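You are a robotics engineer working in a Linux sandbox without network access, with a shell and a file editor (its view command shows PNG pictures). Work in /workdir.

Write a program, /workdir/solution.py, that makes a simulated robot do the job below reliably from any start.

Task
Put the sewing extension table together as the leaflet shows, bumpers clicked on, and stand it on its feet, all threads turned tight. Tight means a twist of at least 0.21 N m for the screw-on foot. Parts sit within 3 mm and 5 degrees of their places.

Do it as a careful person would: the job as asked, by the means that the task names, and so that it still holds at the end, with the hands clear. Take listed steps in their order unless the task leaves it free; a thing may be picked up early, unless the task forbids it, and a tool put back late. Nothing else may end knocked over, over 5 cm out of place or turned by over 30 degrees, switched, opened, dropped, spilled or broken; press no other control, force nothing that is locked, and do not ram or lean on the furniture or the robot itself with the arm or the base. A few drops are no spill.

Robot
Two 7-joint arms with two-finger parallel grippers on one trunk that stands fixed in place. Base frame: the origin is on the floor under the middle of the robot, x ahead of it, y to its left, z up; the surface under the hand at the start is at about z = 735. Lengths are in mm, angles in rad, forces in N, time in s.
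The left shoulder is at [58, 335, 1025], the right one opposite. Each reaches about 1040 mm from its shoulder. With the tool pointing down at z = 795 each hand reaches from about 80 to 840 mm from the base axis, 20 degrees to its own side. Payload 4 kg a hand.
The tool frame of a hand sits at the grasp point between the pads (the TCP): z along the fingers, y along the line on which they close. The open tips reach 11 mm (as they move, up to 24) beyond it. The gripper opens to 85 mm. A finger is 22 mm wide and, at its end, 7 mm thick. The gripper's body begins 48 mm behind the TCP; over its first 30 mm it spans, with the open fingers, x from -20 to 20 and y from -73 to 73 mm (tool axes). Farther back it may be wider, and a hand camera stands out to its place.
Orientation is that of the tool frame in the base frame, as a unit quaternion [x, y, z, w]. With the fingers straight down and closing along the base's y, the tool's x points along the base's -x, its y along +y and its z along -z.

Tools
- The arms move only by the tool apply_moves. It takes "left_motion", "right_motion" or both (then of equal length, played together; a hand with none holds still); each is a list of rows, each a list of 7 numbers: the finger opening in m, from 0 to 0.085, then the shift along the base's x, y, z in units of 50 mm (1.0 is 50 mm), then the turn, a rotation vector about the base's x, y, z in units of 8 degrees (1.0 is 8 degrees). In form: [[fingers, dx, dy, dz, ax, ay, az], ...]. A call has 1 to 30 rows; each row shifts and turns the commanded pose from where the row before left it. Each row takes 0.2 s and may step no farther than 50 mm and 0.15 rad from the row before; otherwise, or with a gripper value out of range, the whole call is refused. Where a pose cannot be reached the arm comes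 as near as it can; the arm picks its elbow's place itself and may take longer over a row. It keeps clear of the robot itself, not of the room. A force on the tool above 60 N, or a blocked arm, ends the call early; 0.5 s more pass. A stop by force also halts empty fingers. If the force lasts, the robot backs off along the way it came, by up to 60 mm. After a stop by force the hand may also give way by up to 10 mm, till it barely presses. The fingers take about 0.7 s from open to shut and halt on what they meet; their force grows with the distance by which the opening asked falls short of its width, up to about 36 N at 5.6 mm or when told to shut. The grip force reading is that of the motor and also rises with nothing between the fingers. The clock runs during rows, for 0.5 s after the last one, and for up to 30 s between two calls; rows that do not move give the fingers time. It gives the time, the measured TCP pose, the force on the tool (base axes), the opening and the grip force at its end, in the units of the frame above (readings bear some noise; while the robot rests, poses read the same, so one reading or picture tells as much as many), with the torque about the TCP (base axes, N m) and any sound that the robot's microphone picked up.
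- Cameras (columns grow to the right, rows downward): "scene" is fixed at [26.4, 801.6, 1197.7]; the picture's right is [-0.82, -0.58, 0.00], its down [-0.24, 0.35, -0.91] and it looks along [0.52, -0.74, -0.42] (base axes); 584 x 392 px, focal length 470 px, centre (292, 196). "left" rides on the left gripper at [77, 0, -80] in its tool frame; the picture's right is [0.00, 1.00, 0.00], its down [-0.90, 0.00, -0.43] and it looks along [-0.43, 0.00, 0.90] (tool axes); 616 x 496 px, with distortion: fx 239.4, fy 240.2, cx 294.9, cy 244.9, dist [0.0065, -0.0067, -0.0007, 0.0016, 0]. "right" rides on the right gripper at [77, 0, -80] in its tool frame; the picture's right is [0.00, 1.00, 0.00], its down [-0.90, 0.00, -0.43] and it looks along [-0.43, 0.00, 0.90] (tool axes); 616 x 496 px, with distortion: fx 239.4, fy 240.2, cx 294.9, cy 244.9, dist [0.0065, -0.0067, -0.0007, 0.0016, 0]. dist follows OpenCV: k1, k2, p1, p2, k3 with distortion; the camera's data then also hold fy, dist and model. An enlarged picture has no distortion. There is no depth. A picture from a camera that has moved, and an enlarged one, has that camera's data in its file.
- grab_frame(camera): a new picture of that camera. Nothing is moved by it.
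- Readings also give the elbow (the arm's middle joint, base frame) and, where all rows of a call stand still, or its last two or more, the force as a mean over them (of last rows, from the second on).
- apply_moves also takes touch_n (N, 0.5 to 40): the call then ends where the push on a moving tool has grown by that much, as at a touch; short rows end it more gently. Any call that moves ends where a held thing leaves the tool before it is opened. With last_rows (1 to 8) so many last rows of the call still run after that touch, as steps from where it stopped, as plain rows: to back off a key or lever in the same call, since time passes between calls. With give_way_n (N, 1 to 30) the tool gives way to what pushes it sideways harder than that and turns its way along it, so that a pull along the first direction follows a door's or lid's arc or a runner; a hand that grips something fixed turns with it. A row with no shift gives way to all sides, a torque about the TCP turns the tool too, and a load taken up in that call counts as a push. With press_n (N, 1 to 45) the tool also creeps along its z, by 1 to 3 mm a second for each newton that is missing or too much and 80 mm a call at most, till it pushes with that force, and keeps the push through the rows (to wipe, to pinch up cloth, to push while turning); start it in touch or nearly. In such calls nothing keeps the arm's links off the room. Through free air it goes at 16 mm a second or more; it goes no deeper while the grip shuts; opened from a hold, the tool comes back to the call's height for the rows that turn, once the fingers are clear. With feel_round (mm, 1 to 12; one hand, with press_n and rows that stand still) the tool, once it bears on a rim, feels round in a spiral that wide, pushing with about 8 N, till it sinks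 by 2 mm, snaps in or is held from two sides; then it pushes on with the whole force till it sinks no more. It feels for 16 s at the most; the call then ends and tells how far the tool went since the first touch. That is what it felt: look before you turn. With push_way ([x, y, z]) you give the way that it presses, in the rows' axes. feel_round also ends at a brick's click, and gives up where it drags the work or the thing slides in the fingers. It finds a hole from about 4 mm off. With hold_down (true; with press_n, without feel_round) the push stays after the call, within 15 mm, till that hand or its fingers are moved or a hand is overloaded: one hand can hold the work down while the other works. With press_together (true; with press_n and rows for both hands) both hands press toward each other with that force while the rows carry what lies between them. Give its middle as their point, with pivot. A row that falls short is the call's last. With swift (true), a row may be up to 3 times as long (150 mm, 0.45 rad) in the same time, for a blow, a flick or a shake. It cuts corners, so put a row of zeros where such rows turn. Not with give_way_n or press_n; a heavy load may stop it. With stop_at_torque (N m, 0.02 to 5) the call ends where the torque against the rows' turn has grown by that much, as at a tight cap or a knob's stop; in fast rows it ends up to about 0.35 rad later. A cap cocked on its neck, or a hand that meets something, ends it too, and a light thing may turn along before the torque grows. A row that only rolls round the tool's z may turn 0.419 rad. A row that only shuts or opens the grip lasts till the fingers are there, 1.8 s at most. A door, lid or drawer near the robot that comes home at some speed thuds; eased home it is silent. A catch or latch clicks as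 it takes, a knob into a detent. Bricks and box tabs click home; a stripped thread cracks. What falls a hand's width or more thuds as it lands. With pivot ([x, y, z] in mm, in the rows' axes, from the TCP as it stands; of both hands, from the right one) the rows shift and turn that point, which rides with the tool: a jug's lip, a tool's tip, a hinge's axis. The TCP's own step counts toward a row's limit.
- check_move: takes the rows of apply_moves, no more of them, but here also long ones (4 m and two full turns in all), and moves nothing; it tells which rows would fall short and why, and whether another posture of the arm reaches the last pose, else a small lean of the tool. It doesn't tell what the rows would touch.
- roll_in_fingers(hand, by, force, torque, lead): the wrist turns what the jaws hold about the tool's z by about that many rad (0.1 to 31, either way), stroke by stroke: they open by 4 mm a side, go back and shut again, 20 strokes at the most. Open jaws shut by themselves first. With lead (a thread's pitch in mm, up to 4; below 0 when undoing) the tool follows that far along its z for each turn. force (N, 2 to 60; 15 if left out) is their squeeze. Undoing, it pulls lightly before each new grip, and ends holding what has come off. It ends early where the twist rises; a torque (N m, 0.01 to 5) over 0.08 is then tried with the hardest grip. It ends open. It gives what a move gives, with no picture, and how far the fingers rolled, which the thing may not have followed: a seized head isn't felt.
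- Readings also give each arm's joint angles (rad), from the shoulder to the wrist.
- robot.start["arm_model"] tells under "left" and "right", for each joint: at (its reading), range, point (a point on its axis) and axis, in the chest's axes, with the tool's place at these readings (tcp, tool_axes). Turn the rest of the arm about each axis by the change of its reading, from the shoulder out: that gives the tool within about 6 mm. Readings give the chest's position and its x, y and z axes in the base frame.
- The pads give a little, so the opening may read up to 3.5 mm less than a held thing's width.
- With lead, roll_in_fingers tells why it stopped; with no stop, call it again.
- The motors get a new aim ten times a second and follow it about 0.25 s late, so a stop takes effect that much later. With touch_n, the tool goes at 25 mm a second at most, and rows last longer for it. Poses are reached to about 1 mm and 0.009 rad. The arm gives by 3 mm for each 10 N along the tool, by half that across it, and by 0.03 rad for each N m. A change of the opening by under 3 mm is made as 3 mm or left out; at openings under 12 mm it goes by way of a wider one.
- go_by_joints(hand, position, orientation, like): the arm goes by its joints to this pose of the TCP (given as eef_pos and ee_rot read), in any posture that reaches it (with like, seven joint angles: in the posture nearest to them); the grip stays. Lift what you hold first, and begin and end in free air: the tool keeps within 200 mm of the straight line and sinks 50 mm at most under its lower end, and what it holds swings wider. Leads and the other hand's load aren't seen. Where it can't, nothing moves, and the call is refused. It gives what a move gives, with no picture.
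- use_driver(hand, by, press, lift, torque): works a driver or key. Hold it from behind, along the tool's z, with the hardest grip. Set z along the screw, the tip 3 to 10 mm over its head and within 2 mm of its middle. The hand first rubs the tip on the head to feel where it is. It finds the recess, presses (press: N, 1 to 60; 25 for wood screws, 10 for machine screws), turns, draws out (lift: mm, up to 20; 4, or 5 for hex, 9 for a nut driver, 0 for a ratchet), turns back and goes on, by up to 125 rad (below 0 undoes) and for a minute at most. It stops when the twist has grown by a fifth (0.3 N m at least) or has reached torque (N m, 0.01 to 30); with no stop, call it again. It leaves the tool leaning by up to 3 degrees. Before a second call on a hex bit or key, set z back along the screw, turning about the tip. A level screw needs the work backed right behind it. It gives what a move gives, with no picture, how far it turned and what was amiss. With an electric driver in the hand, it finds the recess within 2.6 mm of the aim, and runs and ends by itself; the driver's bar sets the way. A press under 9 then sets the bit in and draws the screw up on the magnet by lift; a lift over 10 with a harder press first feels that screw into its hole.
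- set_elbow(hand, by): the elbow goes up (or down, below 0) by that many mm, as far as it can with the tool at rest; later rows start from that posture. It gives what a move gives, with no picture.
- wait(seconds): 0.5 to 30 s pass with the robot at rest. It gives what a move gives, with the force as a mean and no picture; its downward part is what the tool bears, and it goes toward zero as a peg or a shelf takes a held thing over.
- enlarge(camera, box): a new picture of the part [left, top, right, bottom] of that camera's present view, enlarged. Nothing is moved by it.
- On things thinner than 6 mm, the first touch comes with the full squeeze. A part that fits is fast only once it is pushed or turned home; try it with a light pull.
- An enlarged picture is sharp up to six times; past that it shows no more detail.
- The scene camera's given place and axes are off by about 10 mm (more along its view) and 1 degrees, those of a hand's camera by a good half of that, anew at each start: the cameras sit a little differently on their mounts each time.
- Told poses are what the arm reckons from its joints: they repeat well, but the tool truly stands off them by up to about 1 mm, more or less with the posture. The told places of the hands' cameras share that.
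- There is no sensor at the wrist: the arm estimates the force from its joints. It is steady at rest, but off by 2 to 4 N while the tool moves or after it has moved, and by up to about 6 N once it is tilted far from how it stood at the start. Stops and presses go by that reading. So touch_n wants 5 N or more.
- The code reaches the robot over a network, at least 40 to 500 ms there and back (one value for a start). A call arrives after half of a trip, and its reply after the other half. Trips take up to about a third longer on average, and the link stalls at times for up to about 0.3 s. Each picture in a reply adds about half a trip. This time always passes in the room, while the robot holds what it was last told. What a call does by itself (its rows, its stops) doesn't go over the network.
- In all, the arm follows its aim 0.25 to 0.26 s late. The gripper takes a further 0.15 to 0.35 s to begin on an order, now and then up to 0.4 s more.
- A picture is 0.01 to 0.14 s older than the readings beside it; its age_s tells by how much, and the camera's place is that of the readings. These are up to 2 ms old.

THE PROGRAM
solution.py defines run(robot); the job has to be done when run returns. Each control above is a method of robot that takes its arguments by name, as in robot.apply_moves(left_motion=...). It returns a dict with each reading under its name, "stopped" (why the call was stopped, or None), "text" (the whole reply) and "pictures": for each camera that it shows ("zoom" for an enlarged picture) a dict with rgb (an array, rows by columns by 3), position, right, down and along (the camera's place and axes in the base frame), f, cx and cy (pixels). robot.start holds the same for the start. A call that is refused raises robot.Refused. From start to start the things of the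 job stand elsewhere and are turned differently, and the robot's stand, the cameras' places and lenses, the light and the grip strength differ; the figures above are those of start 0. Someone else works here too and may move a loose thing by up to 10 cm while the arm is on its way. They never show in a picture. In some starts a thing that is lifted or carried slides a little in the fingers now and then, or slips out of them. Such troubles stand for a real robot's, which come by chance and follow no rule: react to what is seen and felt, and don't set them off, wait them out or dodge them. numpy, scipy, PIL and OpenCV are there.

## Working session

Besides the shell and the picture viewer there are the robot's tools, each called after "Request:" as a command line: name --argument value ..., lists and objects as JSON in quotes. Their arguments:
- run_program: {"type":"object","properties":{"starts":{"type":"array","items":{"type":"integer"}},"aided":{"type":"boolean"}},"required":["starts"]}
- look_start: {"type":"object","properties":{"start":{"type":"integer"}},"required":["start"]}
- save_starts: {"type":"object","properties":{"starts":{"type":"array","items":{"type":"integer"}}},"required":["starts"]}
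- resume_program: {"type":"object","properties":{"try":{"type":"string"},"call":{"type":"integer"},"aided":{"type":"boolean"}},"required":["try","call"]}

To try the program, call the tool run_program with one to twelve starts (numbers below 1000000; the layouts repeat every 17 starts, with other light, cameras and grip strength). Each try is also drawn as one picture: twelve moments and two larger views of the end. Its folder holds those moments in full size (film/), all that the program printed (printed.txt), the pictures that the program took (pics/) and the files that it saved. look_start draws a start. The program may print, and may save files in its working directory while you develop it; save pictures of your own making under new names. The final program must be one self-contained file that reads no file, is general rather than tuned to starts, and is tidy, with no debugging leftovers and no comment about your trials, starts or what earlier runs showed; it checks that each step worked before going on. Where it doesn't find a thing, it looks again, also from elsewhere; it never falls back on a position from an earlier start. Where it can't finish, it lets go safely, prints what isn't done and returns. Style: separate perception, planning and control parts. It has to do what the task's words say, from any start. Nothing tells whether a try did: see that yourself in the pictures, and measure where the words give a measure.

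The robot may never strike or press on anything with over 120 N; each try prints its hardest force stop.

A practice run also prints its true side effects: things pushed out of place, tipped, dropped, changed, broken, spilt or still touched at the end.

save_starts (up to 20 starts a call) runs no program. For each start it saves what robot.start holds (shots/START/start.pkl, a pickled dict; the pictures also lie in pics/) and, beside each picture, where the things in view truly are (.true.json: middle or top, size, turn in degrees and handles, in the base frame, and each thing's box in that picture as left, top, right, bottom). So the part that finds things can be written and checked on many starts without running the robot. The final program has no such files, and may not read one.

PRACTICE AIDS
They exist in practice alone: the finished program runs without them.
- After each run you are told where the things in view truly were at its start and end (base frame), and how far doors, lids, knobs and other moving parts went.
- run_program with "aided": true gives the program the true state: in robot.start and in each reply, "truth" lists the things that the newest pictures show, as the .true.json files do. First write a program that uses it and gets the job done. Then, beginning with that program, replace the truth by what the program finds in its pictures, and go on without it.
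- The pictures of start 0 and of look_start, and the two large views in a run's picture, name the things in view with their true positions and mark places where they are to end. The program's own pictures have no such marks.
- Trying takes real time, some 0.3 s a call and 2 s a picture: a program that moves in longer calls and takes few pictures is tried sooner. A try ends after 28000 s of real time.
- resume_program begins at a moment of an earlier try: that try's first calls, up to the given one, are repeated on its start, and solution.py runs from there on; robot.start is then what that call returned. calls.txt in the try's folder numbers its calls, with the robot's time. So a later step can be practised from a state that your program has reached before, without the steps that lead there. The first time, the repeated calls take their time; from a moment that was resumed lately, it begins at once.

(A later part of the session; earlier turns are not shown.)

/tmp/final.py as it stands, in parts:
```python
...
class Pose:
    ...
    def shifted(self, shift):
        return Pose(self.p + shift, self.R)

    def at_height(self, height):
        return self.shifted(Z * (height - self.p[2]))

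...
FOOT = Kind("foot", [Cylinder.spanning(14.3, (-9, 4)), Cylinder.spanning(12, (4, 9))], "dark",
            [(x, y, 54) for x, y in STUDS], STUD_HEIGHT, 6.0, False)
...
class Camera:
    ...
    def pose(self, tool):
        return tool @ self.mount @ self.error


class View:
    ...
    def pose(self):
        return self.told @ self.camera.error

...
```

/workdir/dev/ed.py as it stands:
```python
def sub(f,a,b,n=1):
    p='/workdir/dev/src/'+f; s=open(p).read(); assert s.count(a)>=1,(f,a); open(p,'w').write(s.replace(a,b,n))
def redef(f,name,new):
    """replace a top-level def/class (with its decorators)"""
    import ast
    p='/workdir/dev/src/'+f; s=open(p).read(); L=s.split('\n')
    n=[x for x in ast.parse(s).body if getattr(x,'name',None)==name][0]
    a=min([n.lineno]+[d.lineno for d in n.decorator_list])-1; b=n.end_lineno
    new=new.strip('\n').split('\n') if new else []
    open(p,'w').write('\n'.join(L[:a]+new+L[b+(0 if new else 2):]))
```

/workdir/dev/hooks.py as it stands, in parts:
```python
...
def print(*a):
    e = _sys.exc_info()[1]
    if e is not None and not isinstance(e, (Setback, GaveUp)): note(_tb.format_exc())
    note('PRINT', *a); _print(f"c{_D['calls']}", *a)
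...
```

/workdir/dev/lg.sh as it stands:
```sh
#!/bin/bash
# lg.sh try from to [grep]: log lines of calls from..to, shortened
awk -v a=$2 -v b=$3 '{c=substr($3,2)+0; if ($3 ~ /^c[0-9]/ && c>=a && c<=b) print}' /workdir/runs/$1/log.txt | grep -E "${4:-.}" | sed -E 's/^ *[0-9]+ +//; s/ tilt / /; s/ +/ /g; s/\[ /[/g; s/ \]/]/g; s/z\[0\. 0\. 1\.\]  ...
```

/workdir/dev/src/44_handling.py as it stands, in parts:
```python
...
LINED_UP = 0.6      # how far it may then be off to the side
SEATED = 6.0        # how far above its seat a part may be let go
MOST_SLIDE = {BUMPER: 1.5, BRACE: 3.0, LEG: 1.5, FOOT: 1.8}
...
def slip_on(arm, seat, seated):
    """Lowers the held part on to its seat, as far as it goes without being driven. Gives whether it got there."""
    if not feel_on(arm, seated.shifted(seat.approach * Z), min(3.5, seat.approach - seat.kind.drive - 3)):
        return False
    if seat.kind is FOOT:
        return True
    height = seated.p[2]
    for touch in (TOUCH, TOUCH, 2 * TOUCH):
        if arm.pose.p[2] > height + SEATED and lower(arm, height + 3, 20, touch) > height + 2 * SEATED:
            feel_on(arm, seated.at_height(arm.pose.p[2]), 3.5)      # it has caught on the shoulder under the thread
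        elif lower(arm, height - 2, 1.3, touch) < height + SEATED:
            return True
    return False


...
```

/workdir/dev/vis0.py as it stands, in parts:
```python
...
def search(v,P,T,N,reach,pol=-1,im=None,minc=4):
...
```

```bash
cd /workdir; W=150 dev/lg.sh 023_start65 338 470 | grep -v " top <" | grep -v "stop row" | cut -c1-150; 
```

```text
570.0 c347 v131 ends [0.9 1. 0. 0.9 1. 0. 0.94 1. 0.06]
570.0 c347 v131 closed_end [-0.05 0.02 1.]
570.0 c347 v131 examine P[334.93 191.3 753.03] z[-0. 0. 1.] yaw 0.00 moved [0.31 -0.3 -0.8]
579.0 c351 v132 taken [-0.4 0.83 -0.61] 28.30
579.0 c352 v133 in hand <[0.25 0.02 17.36] [0. 0.15] m0.78 c4.7 n25 d1.23>
580.9 c353 v133 CHECKPOINT xxoooooo..o.
586.8 c357 v135 line up 0.46 [-0.24 0.39 -0.4]
586.8 c358 v136 in hand <[0.72 0.06 17.08] [-0. -1.41] m0.69 c10.1 n22 d1.53>
586.8 c358 v136 slide 0.59
589.5 c359 v136 probe [0. 0. 0.] -1.04 [1.02 0.16 1.04]
594.3 c362 v136 probe [0. 0. 0.] -1.44 [-0.38 1.16 1.44]
598.0 c365 v136 probe [0.7 0. 0.] -1.94 [0.92 0.06 1.94]
601.3 c368 v136 probe [0. 0.7 0.] -1.84 [0.72 0.16 1.84]
604.6 c371 v136 probe [-0.7 0. 0.] -2.04 [-0.58 0.36 2.04]
608.6 c374 v136 probe [-0. -0.7 0.] -1.94 [-0.18 -1.54 1.94]
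612.1 c377 v136 probe [1.5 0. 0.] -2.44 [2.42 -0.14 2.44]
615.6 c380 v136 probe [0.94 1.17 0.] -2.24 [0.72 2.26 2.24]
618.9 c383 v136 probe [-0.33 1.46 0.] -2.54 [-0.68 1.16 2.54]
622.2 c386 v136 probe [-1.35 0.65 0.] -2.44 [-0.98 0.76 2.44]
625.6 c389 v136 probe [-1.35 -0.65 0.] -2.54 [-1.78 -0.74 2.54]
629.1 c392 v136 probe [-0.33 -1.46 0.] -2.64 [-0.48 -0.74 2.64]
632.5 c395 v136 probe [0.94 -1.17 0.] -2.54 [0.62 -1.54 2.54]
632.5 c395 v136 PRINT Trying again: the foot did not go on.
636.7 c398 v136 CHECKPOINT xxoooooo..o.
640.2 c402 v138 line up 0.51 [0.27 0.39 0.44]
640.2 c403 v139 in hand <[0.39 0.08 18.88] [0. -1.77] m0.79 c11.4 n27 d1.24>
640.2 c403 v139 slide 1.52
642.5 c404 v139 probe [0. 0. 0.] -2.51 [-0.47 0.25 2.51]
645.9 c407 v139 probe [0. 0. 0.] -2.51 [-0.37 -0.05 2.51]
649.2 c410 v139 probe [0.7 0. 0.] -2.61 [0.53 -0.05 2.61]
652.5 c413 v139 probe [0. 0.7 0.] -2.61 [0.53 0.05 2.61]
655.8 c416 v139 probe [-0.7 0. 0.] -2.61 [-0.47 0.05 2.61]
659.1 c419 v139 probe [-0. -0.7 0.] -2.61 [-0.67 -0.25 2.61]
662.4 c422 v139 probe [1.5 0. 0.] -2.51 [2.43 0.45 2.51]
665.7 c425 v139 probe [0.94 1.17 0.] -2.41 [1.03 0.45 2.41]
669.0 c428 v139 probe [-0.33 1.46 0.] -2.51 [-0.27 1.95 2.51]
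672.4 c431 v139 probe [-1.35 0.65 0.] -2.61 [-1.47 0.85 2.61]
675.7 c434 v139 probe [-1.35 -0.65 0.] -2.71 [-2.17 -0.85 2.71]
679.0 c437 v139 probe [-0.33 -1.46 0.] -2.61 [0.33 -1.35 2.61]
682.3 c440 v139 probe [0.94 -1.17 0.] -2.61 [0.43 -1.75 2.61]
682.3 c440 v139 PRINT Trying again: the foot did not go on.
687.3 c443 v139 CHECKPOINT xxoooooo..o.
```

View /workdir/runs/023_start65/film.png

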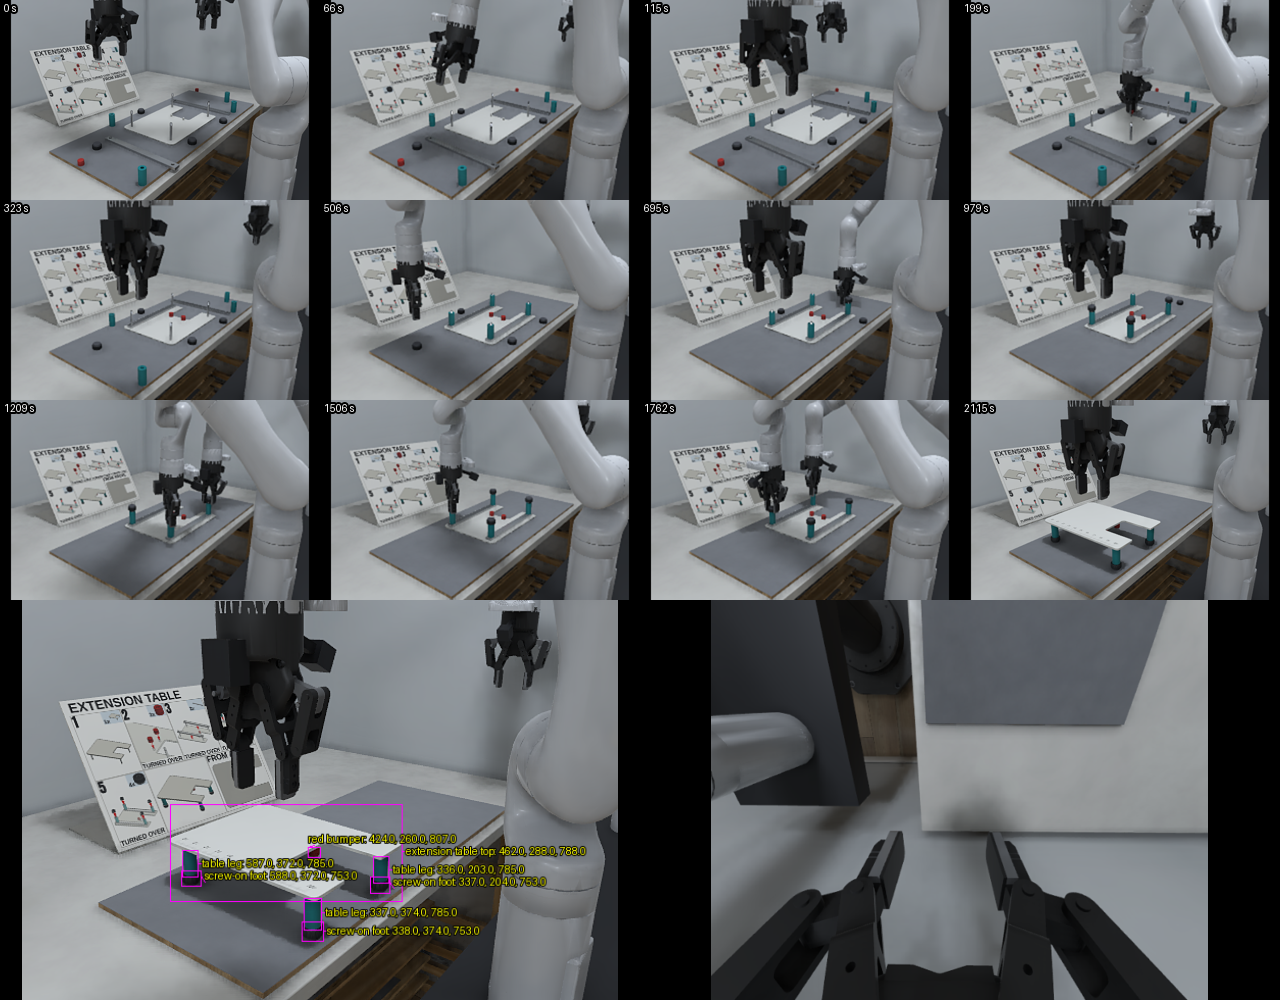

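```bash
cd /workdir; W=150 dev/lg.sh 023_start65 444 680 | grep -v " top <" | grep -v "stop row" | grep -v "stroke\|twist\|ends\|closed_end" | cut -c1-140; grep -h " probe " runs/023_*/log.txt | awk '$6!="[0."||$7!="0."||$8!="0.]"' | wc -l
```

```text
739.3 c475 v151 list_loose_parts foot[480. -152. 753.] foot[328. -21. 753.] foot[635. 95. 753.]
739.3 c475 v151 CHECKPOINT xxoooooo..o.
739.3 c475 v151 plan_next left foot P[635.06 95.18 753.03] yaw 0.00 direct [-125. 85. 63.] tool P[635.06 95.18 769.7] z[0. 0. -1.] yaw -165.
752.9 c483 v154 examine P[635.07 96.03 752.74] z[0. -0. 1.] yaw 0.00 moved [0. 0.85 -0.29]
762.8 c487 v155 taken [-0.66 0.34 0.79] 28.80
762.8 c488 v156 in hand <[-1.1 0.01 18.26] [0. 0.15] m0.71 c6.9 n25 d1.37>
764.5 c489 v156 CHECKPOINT xxoooooo..o.
783.2 c493 v158 line up 0.82 [0.73 0.2 0.03]
784.2 c495 v159 line up 0.57 [-0.39 -0.32 -0.06]
784.2 c496 v160 in hand <[-0.96 0.06 18.19] [-0. -0.91] m0.77 c9.5 n27 d1.57>
784.2 c496 v160 slide 0.35
787.1 c497 v160 probe [0. 0. 0.] 1.92 [0.47 0.1 -1.92]
787.1 c497 v160 slip on [0.47 0.1 6.08] [2.1 -1.1 3.2]
797.4 c501 v160 start thread 5.74 [-1. -1.1 0.2]
799.6 c505 v162 seat foot <[569.03 219.2 818.53] [0.01 -0.01] m0.94 c5.6 n45 d0.75> [-0.07 0.07 5.24]
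799.6 c505 v162 CHECKPOINT xxoooooo.oo.
799.6 c505 v162 plan_next left foot P[328.2 -21.18 753.72] yaw 0.00 direct [-125. -85. 63.] tool P[328.2 -21.18 770.39] z[0. 0. -1.] yaw 180
809.5 c512 v165 examine P[327.96 -20.33 753.49] z[-0. -0.01 1.] yaw -0.00 moved [-0.25 0.84 -0.22]
818.3 c516 v166 taken [0.4 0.33 -0.54] 28.80
818.3 c517 v167 in hand <[0.57 0. 16.68] [0. 0.12] m0.74 c4.2 n25 d1.60>
820.0 c518 v167 CHECKPOINT xxoooooo.oo.
838.3 c522 v169 line up 0.48 [-0.47 -0.01 0.04]
838.3 c523 v170 in hand <[0.25 0.07 17.07] [-0. -1.5] m0.74 c11.0 n25 d1.74>
838.3 c523 v170 slide 0.45
841.0 c524 v170 probe [0. 0. 0.] 1.04 [0.5 0.59 -1.04]
841.0 c524 v170 slip on [0.5 0.59 6.96] [-0.4 -0.3 2.6]
851.7 c528 v170 start thread 5.75 [-1.4 0.2 1.6]
854.1 c532 v172 seat foot <[400.08 219.08 818.31] [0.01 -0.01] m0.85 c10.1 n41 d0.75> [-0.06 0.04 4.88]
854.1 c532 v172 CHECKPOINT xxooooooooo.
854.1 c532 v172 plan_next right foot P[479.93 -151.87 754.06] yaw 0.00 direct [125. 85. 63.] tool P[479.93 -151.87 770.73] z[0. 0. -1.] yaw 
864.9 c539 v175 examine P[479.94 -150.71 753.19] z[-0. 0.01 1.] yaw 0.00 moved [0.01 1.16 -0.87]
873.8 c543 v176 taken [0.23 -0.88 -0.53] 28.80
873.8 c544 v177 in hand <[-1.06 0.06 19.43] [-0. -1.15] m0.78 c3.1 n29 d1.18>
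875.6 c545 v177 CHECKPOINT xxooooooooo.
882.6 c549 v179 line up 0.71 [-0.27 0.66 -0.15]
883.6 c551 v180 line up 0.58 [0.55 -0.19 -0.08]
883.6 c552 v181 in hand <[1.15 0.06 17.57] [0. -2.02] m0.68 c9.7 n23 d1.43>
883.6 c552 v181 slide 0.93
886.1 c553 v181 probe [0. 0. 0.] -1.33 [-0.3 0.35 1.33]
890.1 c556 v181 probe [0. 0. 0.] -1.33 [0.2 0.45 1.33]
894.0 c559 v181 probe [0.7 0. 0.] -1.33 [0.7 -0.25 1.33]
896.8 c562 v181 probe [0. 0.7 0.] -3.03 [0.4 1.35 3.03]
900.4 c565 v181 probe [-0.7 0. 0.] -1.83 [-0.7 -0.05 1.83]
903.9 c568 v181 probe [-0. -0.7 0.] -1.93 [-0.4 0.05 1.93]
907.3 c571 v181 probe [1.5 0. 0.] -2.73 [2.2 -1.05 2.73]
910.7 c574 v181 probe [0.94 1.17 0.] -2.53 [1.4 -0.35 2.53]
914.2 c577 v181 probe [-0.33 1.46 0.] -2.53 [-0.4 2.15 2.53]
917.6 c580 v181 probe [-1.35 0.65 0.] -2.43 [-1.4 1.25 2.43]
921.0 c583 v181 probe [-1.35 -0.65 0.] -2.43 [-1.8 -0.25 2.43]
924.4 c586 v181 probe [-0.33 -1.46 0.] -2.43 [-0.2 -1.45 2.43]
927.8 c589 v181 probe [0.94 -1.17 0.] -2.23 [0.5 -1.45 2.23]
927.8 c589 v181 PRINT Trying again: the foot did not go on.
932.0 c592 v181 CHECKPOINT xxooooooooo.
935.5 c596 v183 line up 1.30 [-0.3 1.18 0.45]
936.5 c598 v184 line up 0.44 [0.35 0.16 0.35]
936.5 c599 v185 in hand <[1.27 0.04 20.] [0. -0.49] m0.88 c12.3 n28 d1.15>
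936.5 c599 v185 slide 2.31
936.5 c599 v185 PRINT Trying again: the foot slid in the fingers.
941.1 c602 v185 CHECKPOINT xxooooooooo.
994.0 c634 v197 list_loose_parts foot[429. -202. 753.]
994.0 c634 v197 CHECKPOINT xxooooooooo.
994.0 c634 v197 plan_next right foot P[428.87 -201.7 752.87] yaw 0.00 direct [125. 85. 63.] tool P[428.87 -201.7 769.54] z[0. 0. -1.] yaw 12
1002.6 c640 v200 examine P[428.64 -200.6 752.32] z[-0. 0. 1.] yaw 0.00 moved [-0.24 1.1 -0.55]
1011.6 c644 v201 taken [0.35 -0.3 0.14] 28.80
1011.6 c645 v202 in hand <[-0.97 0.05 19.23] [0. -0.38] m0.84 c3.7 n31 d1.14>
1013.5 c646 v202 CHECKPOINT xxooooooooo.
1020.2 c650 v204 line up 0.72 [-0.23 0.6 -0.56]
1021.2 c652 v205 line up 0.76 [-0.33 0.61 -0.8]
1022.2 c654 v206 line up 0.63 [0.58 -0.16 -0.87]
1023.2 c656 v207 line up 0.57 [-0.26 -0.48 -0.77]
1023.2 c657 v208 in hand <[0.73 0.04 17.86] [-0. -1.66] m0.68 c9.6 n23 d1.58>
1023.2 c657 v208 slide 0.86
1026.1 c658 v208 probe [0. 0. 0.] 0.19 [0.51 0.64 -0.19]
1026.1 c658 v208 slip on [0.51 0.64 7.81] [0.8 1.3 -0.4]
1036.5 c662 v208 start thread 5.78 [-0.9 0.6 0.7]
1038.7 c666 v210 seat foot <[568.83 -34.6 816.95] [0.01 -0.01] m0.80 c7.4 n39 d0.68> [-0.06 0.05 5.89]
1038.7 c666 v210 CHECKPOINT xxoooooooooo
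36
```

```bash
cd /workdir; cat > /tmp/fd.py <<'E'
import glob,re,numpy as np
rows=[]
for f in sorted(glob.glob('runs/02[013]_*/log.txt')):
    side=None;kind=None;top=None;first=False;inh=None;ex=None
    out=[]
    for l in open(f):
        l=re.sub(r'\[\s+','[',l)
        m=re.search(r'plan_next (left|right) (\w+)',l)
        if m: side,kind=m.groups()
        m=re.search(r' top <\[(\S+)\s+(\S+)\s+(\S+?)\s*\]',l)
        if m: top=float(m[3])
        if 'line up' in l: first=True
        m=re.search(r'probe \[.*?\] (\S+)',l)
        if m and first:
            first=False
            if kind=='foot': out.append(f"{side[0]}{float(m[1]):5.1f}({top-749.5:4.1f})"); rows.append((float(m[1]),top-749.5))
    print(f[5:-8].ljust(13),' '.join(out))
r=np.array(rows); print(len(r), np.percentile(r[:,0],[0,5,25,50,75,95,100]), np.corrcoef(r.T)[0,1], np.polyfit(r[:,1],r[:,0],1))
E
python3 /tmp/fd.py; cat dev/src/26_locating.py
```

```text
020_start123  l  2.0( 0.4) l  1.2( 0.8) l  0.9( 0.6) r  0.3(-0.8)
020_start34   l  1.4( 0.0) l  1.5( 0.4) r  1.9(-0.8) r  0.7(-1.2)
020_start35   
020_start39   l  0.6(-0.2) l  1.9(-0.0) r  0.7(-0.1) r  2.5( 0.4)
021_start41   l  2.0( 0.5) r  0.3(-0.8) l  1.7( 0.6) r  0.4(-0.5)
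021_start42   l  1.9( 0.8) l  1.4( 0.8) r  1.1( 0.2) r  1.4( 0.3)
021_start43   l  1.6( 0.9) l  1.1( 0.2) r  0.4(-0.1) r  1.3( 0.2)
021_start46   l  0.6( 0.2) l  1.0( 0.9) r  1.3( 0.6) r  1.7(-0.3)
021_start47   l  1.6( 0.6) l  1.3( 0.2) r  0.7(-0.7) r  0.3(-1.0)
021_start49   l  2.3( 0.1) l  1.8( 1.0) r -0.1(-0.1) r  0.8(-0.5)
021_start50   l  1.9( 1.7) r  0.2( 0.1) r  0.8(-0.3) r  1.0(-0.0)
021_start52   l  0.7( 0.0) l  1.3( 0.5) r -0.1(-0.2) r  2.9(-0.0)
023_start51   l  1.2(-0.1) l  1.6( 0.5) r  2.1(-0.9) r  1.1(-0.1)
023_start53   r  1.3(-0.2) l  1.3(-0.3) r  1.0(-0.6) r  1.9( 0.4)
023_start54   l  1.6( 0.6) l  1.5( 0.6) l  0.7( 0.3) r -0.1(-0.5)
023_start56   l  1.4( 0.4) l  1.4( 0.1) l  2.3( 0.3) r  0.1(-0.4)
023_start57   l  0.5( 1.1) r -0.3(-0.2) r  0.9(-0.6) r  1.3(-0.7)
023_start61   l  1.5(-0.4) l  2.8(-0.2) l  2.7( 0.4) r  1.0(-0.5)
023_start62   l  2.6( 1.5) l  1.1( 1.0) l  1.3( 1.7) r -0.1( 0.1)
023_start65   l  1.8( 0.7) r -1.0(-1.4) r -2.5(-1.4) l  1.9( 1.0) l  1.0( 1.0) r -1.3(-1.6) r  0.2(-1.2)
023_start69   l  1.6( 0.6) l  0.4(-0.1) r -0.1(-0.3) r  2.2(-0.3)
023_start80   l  1.9( 1.1) l -0.0( 0.4) r  0.8(-0.3) r  0.7(-0.1)
87 [-2.51  -0.137  0.645  1.22   1.615  2.484  2.92 ] 0.5201545096988418 [0.69488912 1.03851173]
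# ======================================================================================
# Perception: locating the top and the parts
# ======================================================================================

SOME_MERIT, GOOD_MERIT = 0.5, 0.8
HOLE_MARK = 0.18
SEAT_TOLERANCE = 2.8


def locate_top(scene, guess, views, screens=(), leeway=5.0):
    """The top's pose, found from a guess that is about `leeway` off; None if the views do not show it there."""
    attitude, tilt = Pose(R=guess.R), 0.01 if is_on_its_feet(guess) else FIXED
    reaches = [reach for reach in (24, 16, 9, 6, 3, 2, 1, 1) if reach < 3 + 2 * leeway]
    fit = fit_shape(Assembly(scene, attitude), Pose(guess.p), views, reaches,
                    (leeway, leeway, 0.6, tilt, tilt, leeway / 200), screens)
    note("top", fit, (fit.pose.p - guess.p), turn_of(fit.pose.R)[2] / DEG)
    return fit.pose @ attitude if fit.match > 0.6 and fit.count > 25 and fit.doubt < 0.8 else None


def search_top(scene, views, screens=()):
    """The top's pose, wherever it lies on its face or, once put together, stands; None if it is not found."""
    top = locate_top(scene, scene.top, views, screens, leeway=20)
    top = top or locate_top(scene, find_top(views, scene.board.p[2] + PLATE).pose, views, screens)
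    if top is None and scene.is_assembled():
        standing = upside_down(find_top(views, scene.board.p[2] + TABLE_HEIGHT).pose.shifted(-PLATE * Z))
        return locate_top(scene, standing, views, screens)
    return top


def list_loose_parts(scene, views):
    """Notes in the scene the parts that are neither fitted nor held, as far as the views show them."""
    plan, scene.loose = Plan(scene.board, WORK_AREA, 2.0), []
    for kind in (BUMPER, LEG, BRACE, FOOT):
        wanted = scene.missing(kind)
        if wanted == 0:
            continue
        fits = find_braces(plan, views) if kind is BRACE else find_round_parts(scene, plan, views, kind, wanted)
        for fit in sorted(fits, key=merit, reverse=True):
            ruled_out = any(length(fit.pose.p - point) < 12 for point in scene.blanks)
            if (scene.missing(kind) and merit(fit) > (GOOD_MERIT if ruled_out else SOME_MERIT)
                    and gap(scene.things(), fit.pose.p[None]) > 3):
                # From afar, squat parts look much alike however they lie: a closer look will tell.
                scene.loose.append(Part(kind, fit.pose if kind.reversible else Pose(fit.pose.p)))


def closed_end(kind, pose, views, screens):
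    """The direction of a part's end without a hole, as far as an end shows; otherwise None."""
    sightings = []
    for end, view in itertools.product((-1, 1), views):
        face = pose.shifted(end * pose.z * kind.height / 2)
        rings = face.put(np.array([1.5, 0.36 * kind.width])[:, None, None] * circle(12))
        squareness = end * face.z @ unit(view.pose.p - face.p)
        covered = hidden(screens, view.pose.p, rings, 0.5)
        if squareness > 0.25 and view.sees(rings).all() and not covered.any():
            middle, rim = np.median(view.read("dark", rings), axis=1)
            sightings.append((squareness, end, abs(middle - rim)))
    if not sightings:
        return None
    _, end, mark = max(sightings)
    note("ends", np.array(sightings).ravel())
    return pose.z * (-end if mark > HOLE_MARK else end)


def upside_down(pose):
    return pose.turned(np.pi * pose.x)


def examine_round_part(scene, part, views):
    shape, screens = SHAPES[part.kind], scene.things(but=part)

    def best_of(guesses, reaches):
        fits = [(fit_shape(shape, guess, views, reaches, freedom, screens), freedom) for guess, freedom in guesses]
        return max(fits, key=lambda entry: merit(entry[0]))

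    fit, _ = best_of([(part.pose, PROPPED), *resting_poses(scene, part.kind, part.pose.p)],
                     (14, 9, 5, 3, 2))
    way = None if part.kind.reversible else closed_end(part.kind, fit.pose, views, screens + scene.surfaces())
    way = fit.pose.z * np.sign(fit.pose.z @ part.pose.z + 1e-9) if way is None else way
    guesses = [(guess if guess.z @ way > 0 else upside_down(guess), freedom)
               for guess, freedom in resting_poses(scene, part.kind, fit.pose.p)]
    fit, freedom = best_of(guesses, (6, 4, 3, 2))
    if merit(fit) < GOOD_MERIT:
        free = fit_shape(shape, fit.pose, views, (6, 4, 3, 2), PROPPED, screens)
        if merit(free) > 1.5 * merit(fit):
            fit, freedom = free, PROPPED
    return fit_shape(shape, fit.pose, views, (2, 1.5), freedom, screens)


def examine_brace(scene, part, views):
    shape, screens = SHAPES[BRACE], scene.things(but=part)
    fit = fit_shape(shape, part.pose, views, (5, 4, 3, 2, 1.5), (FREE, FREE, 5, 0.3, 0.1, 0.1), screens)
    if abs(fit.pose.x[2]) > 1 * DEG or abs(fit.pose.y[2]) > 6 * DEG:
        return fit
    flat = Pose(fit.pose.p, axes(Z, fit.pose.x))
    return fit_shape(shape, flat, views, (2, 1.5, 1), (FREE, FREE, 2, FIXED, FIXED, 0.1), screens)


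def examine(scene, part, views):
    """A loose part's pose as close views show it; None if it is not there."""
    fit = (examine_brace if part.kind is BRACE else examine_round_part)(scene, part, views)
    if merit(fit) < SOME_MERIT or fit.doubt > 2.5:
        return None
    return upside_down(fit.pose) if part.kind.reversible and fit.pose.z[2] < 0 else fit.pose


def locate_load(kind, pose, view, freedom):
    """Fits the held part in one view. The fit's pose is in the tool frame."""
    fit = fit_shape(SHAPES[kind], view.tool @ pose, [view], (4, 3, 2, 1, 1), freedom)
    fit.pose = view.tool.inverse() @ fit.pose
    return fit


def apparent_shift(kind, camera, before, after):
    """How far a held part has moved between two poses, across the line of sight of the hand's camera."""
    eye, start, end = camera.pose(Pose()).p, before.put(kind.skin), after.put(kind.skin)
    ahead = start[:, 0] > -20
    return length(np.cross(end - start, unit(start - eye))[ahead]).max()


def offset_from_seat(scene, seat, views):
    """How far a part lies from its seat, in the top's frame; None if it does not show there."""
    pose = scene.top @ seat.pose
    screens = placed([solid for other in scene.seats if other.filled and other is not seat
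                      for solid in placed(other.kind.solids, other.pose)], scene.top)
    fit = fit_shape(SHAPES[seat.kind], pose, views, (8, 5, 3, 2, 1), (0.4, 0.4, 10, 0.005, 0.005, 0.005), screens)
    note("seat", seat.kind.name, fit, pose.take(fit.pose.p))
    return pose.take(fit.pose.p) if merit(fit) > SOME_MERIT else None


def is_seated(scene, seat, views):
    """Whether a part shows on its seat. One that is still to be driven home may stand higher."""
    offset = offset_from_seat(scene, seat, views)
    highest = SEAT_TOLERANCE + (0 if seat.home else seat.kind.drive)
    return offset is not None and length(level(offset)) < SEAT_TOLERANCE and -4 < offset[2] < highest
```

```bash
cd /workdir; cat > /tmp/e1.py <<'E'
import sys; sys.path.insert(0,'dev')
from ed import *
f='44_handling.py'
sub(f,"seated.shifted(seat.approach * Z), min(3.5, seat.approach - seat.kind.drive - 3)):","seated.shifted(seat.approach * Z), -2.5 if seat.kind is FOOT else ENTERED):")
sub(f,"""    if seat.kind is FOOT:
        return True
    height""","""    if seat.kind is FOOT:       # its thread stops it at the very tip
        return True
    height""")
sub(f,"seated.at_height(arm.pose.p[2]), 3.5)      # it has caught on the shoulder under the thread","seated.at_height(arm.pose.p[2]), ENTERED)      # it has caught on the stud's shoulder")
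sub(f,"SEATED = 6.0 ","ENTERED = 3.5       # how far it has to sink before it counts as being on\nSEATED = 6.0 ")
E
python3 /tmp/e1.py; grep -h "text " runs/02[013]_*/log.txt | sed -E 's/^.*text //' | cut -c1-100 | sed -E 's/[0-9]+/N/g' | sort | uniq -c | sort -rn | head -20; grep -H "heard" runs/02[013]_*/log.txt | grep -v "snap$" | cut -c1-130 | head -40
```

```text
     42 heard: snap
      3 heard: thud
runs/021_start42/log.txt:  304  266.2 c139 v55   text heard: thud
runs/023_start61/log.txt:  430  361.7 c206 v80   text heard: thud
runs/023_start61/log.txt:  498  439.2 c247 v96   text heard: thud
```

```bash
cd /workdir; for d in runs/023_*; do echo -n "$d: "; grep " twist " $d/log.txt | grep -v stopped\ roll | awk '{printf "%s%s ", $6, ($0 ~ /torque asked/ ? "*" : "")}'; echo; done; grep -h "hauled" runs/023_*/log.txt | cut -c20-150 | sed -E 's/ +/ /g' | head -40
```

```text
runs/023_start51: 32.90 33.61* 34.11* 34.61* 32.89 33.63* 34.13* 34.63* 32.89 33.61* 34.11* 34.61* 32.90 33.62* 34.12* 34.62* 
runs/023_start53: 32.89 33.96* 34.46* 34.96* 32.90 34.06* 34.56* 35.06* 32.90 33.62* 34.12* 34.62* 32.89 33.60* 34.10* 34.60* 
runs/023_start54: 32.89 34.29 34.79* 35.29* 35.79* 32.89 33.60* 34.10* 34.60* 32.90 33.63* 34.13* 34.63* 32.90 33.62* 34.12* 34.62* 
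runs/023_start56: 32.89 33.61* 34.11* 34.61* 32.89 33.71* 34.21* 34.71* 32.89 33.62* 34.12* 34.62* 32.90 33.61* 34.11* 34.61* 
runs/023_start57: 32.90 33.72* 34.22* 34.72* 32.89 33.63* 34.13* 34.63* 32.89 33.62* 34.12* 34.62* 32.90 33.63* 34.13* 34.63* 
runs/023_start61: 32.90 33.61* 35.01 35.51* 36.01* 36.51* 32.90 33.63* 34.13* 34.63* 32.90 34.29 34.79* 35.29* 35.79* 32.89 33.63* 34.13* 34.63* 
runs/023_start62: 32.90 33.72* 34.22* 34.72* 32.89 33.61* 34.11* 34.61* 32.89 33.61* 34.11* 34.61* 32.89 33.61* 34.11* 34.61* 
runs/023_start65: 32.90 33.63* 34.13* 34.63* 32.90 33.63* 34.13* 34.63* 32.90 33.64* 34.18* 34.68* 32.90 33.63* 34.13* 34.63* 
runs/023_start69: 32.90 33.63* 34.13* 34.63* 32.89 33.61* 34.11* 34.61* 32.90 33.63* 34.13* 34.63* 32.90 33.72* 34.22* 34.72* 
runs/023_start80: 32.90 33.61* 34.11* 34.61* 32.90 33.61* 34.11* 34.61* 32.89 33.63* 34.13* 34.63* 32.90 33.63* 34.13* 34.63* 
250 hauled [-0.06 0.44 -0.97] [ 0. -0.34 0.64] 22.10 [-0.5 1.2 0.4] [-0.23 -0.36 0.04] [ 0.59 1.01 -0.33 1.16 0.33 1.01 
261 hauled [-1.99 -0.89 -1.48] [-0.6 -0.01 0.54] 28.80 [-2.4 4.2 4.4] [-0.65 -0.06 -0.03] [-0.97 1.07 -0.56 2.09 -0.81 1.16 
273 hauled [-0.81 0.36 0.21] [-0.05 0.11 0.2 ] 21.60 [-2.5 1.3 -3.6] [-0.97 0.03 -0.33] [-0.72 1.42 -0.5 0.86 -0.45 1.51 
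218 hauled [-0.31 -0.04 -0.26] [-0.11 0.11 0.13] 22.00 [1.8 2.9 0.1] [-0.36 0.4 0.44] [ 0.74 1.02 -0.32 1.14 0.32 1.02 -1.
230 hauled [-1.58 -1.61 -1.41] [-0.32 -0.38 1.42] 28.90 [1.2 3.6 5.1] [0.04 0.07 0.36] [-0.79 0.88 -0.43 2.4 -1.08 1.02 -0.07]
242 hauled [0.33 0.34 0.26] [-0.16 -0.17 -0.09] 21.70 [-0.5 0.2 1.1] [-0.16 -0.02 0.24] [-0.8 1.28 -0.54 1.35 -0.49 1.2 2.
201 hauled [0.22 0.06 0.48] [0.34 0.12 0.56] 22.00 [1.3 1.9 1.4] [-0.26 0.05 -0.12] [ 0.66 0.92 -0.37 1.42 0.38 0.89 -1.17]
213 hauled [ 0.63 -0.81 0.1 ] [-0.39 -0.13 -0.01] 28.40 [ 6.7 -0.6 2.3] [ 0.52 -0.04 -0.81] [-0.9 1.42 -0.9 1.56 -0.63 1.17 
225 hauled [ 0.24 0.34 -0.7 ] [ 0.6 0.12 -0.29] 20.90 [3. 1.6 3.5] [ 0.37 0.38 -0.84] [-0.85 1.25 -0.44 1.33 -0.49 1.31 2.
205 hauled [-1.39 -1. -1.24] [-0.38 -0.24 0.35] 28.50 [1.3 6.3 7.9] [ 0.51 -0.67 -0.09] [-0.84 0.88 -0.25 1.99 -0.81 1.4 -0.
217 hauled [-0.56 0.59 0.38] [-0.3 0.03 -0.44] 21.50 [1.4 4.9 3.7] [0.31 0.02 0.03] [-0.92 1.13 -0.05 1.59 -0.57 1.44 2.85]
205 hauled [-0.65 1.06 0.32] [ 0.35 -0.23 0.67] 21.90 [1.5 1.7 0.4] [-0.03 0.18 0.04] [ 0.85 0.97 -0.33 1.27 0.34 0.95 -1.
217 hauled [-1.23 -0.29 -1.27] [-0.28 -0.01 0.28] 28.50 [-1.1 1.5 6.1] [ 0.19 -0.34 0.05] [-0.92 1.52 -1.07 1.83 -0.56 0.81 
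229 hauled [ 0.34 0.74 -0.6 ] [ 0.42 -0.03 -0.29] 20.40 [0.2 0.7 3.6] [ 0.52 0.12 -0.2 ] [-0.84 1.16 -0.45 1.68 -0.59 1.06 2.
v329 hauled [-0.81 -0.59 -0.14] [-0.11 0.34 0.42] 22.00 [-0.3 1.1 0.7] [-0.11 0.27 -0.12] [ 0.98 0.92 0.36 1.38 -0.36 0.92
v340 hauled [ 3.25 -0.07 -2.83] [-0.34 -0.12 -0.35] 28.80 [1.5 2.4 5.9] [-0.26 -0.34 0.18] [-0.78 1.43 -0.88 1.35 -0.64 1.28 2
v351 hauled [ 0.14 -0.94 0.27] [-0.23 -0. -0.18] 22.00 [-0.1 -0.8 -1.4] [-0.17 -0.3 0.47] [-0.78 1.35 -0.49 1.08 -0.46 1.42
213 hauled [ 0.56 -0.17 0.04] [ 0.23 -0.11 0.46] 22.00 [0.5 2.1 0.3] [-0.02 -0.07 0.25] [ 0.62 1. -0.32 1.2 0.33 0.99 -1.
225 hauled [-0.45 -0.45 -0.5 ] [-0.26 0.53 0.55] 28.80 [1.5 2.6 2.4] [-0.02 -0.15 -0.48] [-0.96 1.06 -0.52 2.19 -0.86 1.12 -0.
237 hauled [-0.66 1.22 0.12] [-0.16 -0.29 -0.18] 21.60 [ 1.7 0.3 -0.3] [-0.18 -0.21 -0.54] [-0.78 1.35 -0.52 1.07 -0.45 1.39 
250 hauled [ 0.03 1.02 -1.11] [ 0.23 -0.23 -0.18] 22.10 [-0.1 0.7 0.7] [ 0.36 -0.23 0.44] [ 0.63 0.95 -0.33 1.32 0.34 0.93 
v262 hauled [ 2.72 0.22 -1.41] [-0.28 0.16 -0.29] 28.30 [-0.1 1.8 3.9] [ 0.03 -0.48 0.69] [-0.78 1.43 -0.87 1.33 -0.64 1.31
v274 hauled [ 0.48 0.92 -0.05] [-0.17 -0.05 -0.18] 22.10 [-0.2 -1.7 -1.4] [ 0.04 -0.5 0.47] [-0.77 1.35 -0.48 1.06 -0.46 1.44
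230 hauled [ 0.56 -0.42 -0.25] [-0. -0.11 0.27] 22.00 [-2.1 -0.1 2.4] [ 0.12 0.13 -0.01] [ 0.86 0.95 0.36 1.3 -0.36 0.95 
242 hauled [-1.28 0.93 -0.84] [-0.63 0.3 0.33] 28.40 [ 0.5 -0.4 6.9] [ 0.44 -0.03 0.02] [-1.12 1.49 -1. 2.06 -0.5 0.82 
253 hauled [-0.41 0.85 -0.17] [-0.05 -0.27 0.15] 20.90 [ 0.9 -0.7 1.1] [-0.03 -0.15 -0.04] [-0.67 1.41 -0.58 0.92 -0.42 1.42 
239 hauled [ 0.73 -0.04 -0.83] [ 0.23 -0.23 0.79] 22.00 [ 3.5 -0.1 0.6] [-0.23 0.26 0. ] [ 0.66 0.89 -0.36 1.47 0.38 0.85 
251 hauled [ 0.34 -0.79 -1.45] [-0.43 0.22 -0.08] 28.80 [0.3 0.8 1.5] [0.01 0. 0.14] [-0.86 1.29 -0.85 1.56 -0.61 1.17 2.28]
263 hauled [-0.8 -0.94 0.1 ] [-0.1 0.09 -0.07] 21.60 [ 0. 0. -0.8] [-0.1 -0.04 0.11] [-0.84 1.28 -0.44 1.26 -0.48 1.36 
```

```bash
cd /workdir; cat dev/src/30_routes.py
```

```text
# ======================================================================================
# Planning: room and routes
# ======================================================================================

LOOKOUT_HEIGHT = BENCH_HEIGHT + 265
TRUNK = Box.spanning((-150, 120), (-280, 280), (0, 1100))


def downward(point, facing):
    """A tool pose with the fingers straight down and the camera toward `facing`."""
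    return Pose(point, axes(-Z, facing))


def park_pose(scene, arm):
    """Where a hand waits: drawn in, and swung aside as far as the wall on the right allows."""
    if arm.side == "left":
        bearing, facing = 40 * DEG, -Y
    else:
        spare = 0.0 if scene.board is None else WALL.moved(scene.board).distance(arm.chain.shoulder + 290 * X)
        bearing, facing = -np.clip((spare - 160) / 290, 0, 0.6), Y
    return downward(level(arm.chain.shoulder) + 290 * heading(bearing) + (LOOKOUT_HEIGHT + 20) * Z, facing)


def carry_pose(scene, pose, skin):
    """The pose straight above a given one in which hand and load clear all that stands about."""
    if scene.board is None:
        return pose
    lowest = pose.put(skin)[:, 2].min()
    return pose.shifted(Z * max(0.0, scene.clear_height() - lowest))


def arm_gap(arm, joints, other_joints):
    """The room between the two arms, hands and cameras included."""
    def balls(chain, posture):
        hand = chain.forward(posture)[0].put([(0, 0, -20), (0, 30, -75), (0, -30, -75), (0, 0, -140),
                                              (55, 0, -108), (35, 0, -180)])
        return np.vstack([chain.bones(posture), hand])
    mine, theirs = balls(arm.chain, joints), balls(arm.other.chain, other_joints)
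    return length(mine[:, None] - theirs).min() - 2 * ARM_RADIUS


class Router:
    """Finds ways through free air for one arm, with what it holds."""

    def __init__(self, scene, arm):
        self.scene, self.arm = scene, arm
        self.skin = arm.skin()
        self.walls = [TRUNK]
        if scene.board is None:
            self.walls.append(Box.spanning((150, 1500), (-1500, 1500), (0, BENCH_HEIGHT + 190)))
        else:
            self.walls += scene.keep_off() + scene.surfaces() + scene.things()

    def room(self, joints):
        tool = self.arm.chain.forward(joints)[0]
        return min(gap(self.walls, tool.put(self.skin)), arm_gap(self.arm, joints, self.arm.other.joints))

    def is_clear(self, start, end, need):
        count = int(abs(end - start) @ (40, 40, 10, 30, 15, 15, 8)) + 3
        return all(self.room(joints) > need for joints in np.linspace(start, end, count)[1:-1])

    def stages(self, start, end, stray=100.0):
        """Splits a swing into stages in which the tool keeps near a straight line."""
        path = np.array([self.arm.chain.forward(joints)[0].p for joints in np.linspace(start, end, 7)])
        sag = path[[0, -1], 2].min() - path[:, 2].min()
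        if max(length(path - np.linspace(path[0], path[-1], 7)).max(), 4 * sag) < stray:
            return [end]
        middle = (start + end) / 2
        return self.stages(start, middle, stray) + self.stages(middle, end, stray)

    def route(self, start, end, need=None, depth=2):
        """Postures that lead from start to end with room to spare; None if none is found."""
        chain = self.arm.chain
        if need is None:
            need = min(12.0, self.room(start) - 2, self.room(end) - 2)
        if self.is_clear(start, end, need):
            return self.stages(start, end)
        if depth == 0:
            return None
        middle = (start + end) / 2
        tool = chain.forward(middle)[0]
        inward = unit(level(chain.shoulder + 380 * X - tool.p))
        for rise, pull in ((30, 0), (30, 60), (90, 0), (90, 120), (160, 160)):
            via = chain.reach(tool.shifted(rise * Z + pull * inward), middle)
            if via is not None and self.room(via) > need:
                first = self.route(start, via, need, depth - 1)
                second = first and self.route(via, end, need, depth - 1)
                if second:
                    return first + second
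        return None
```

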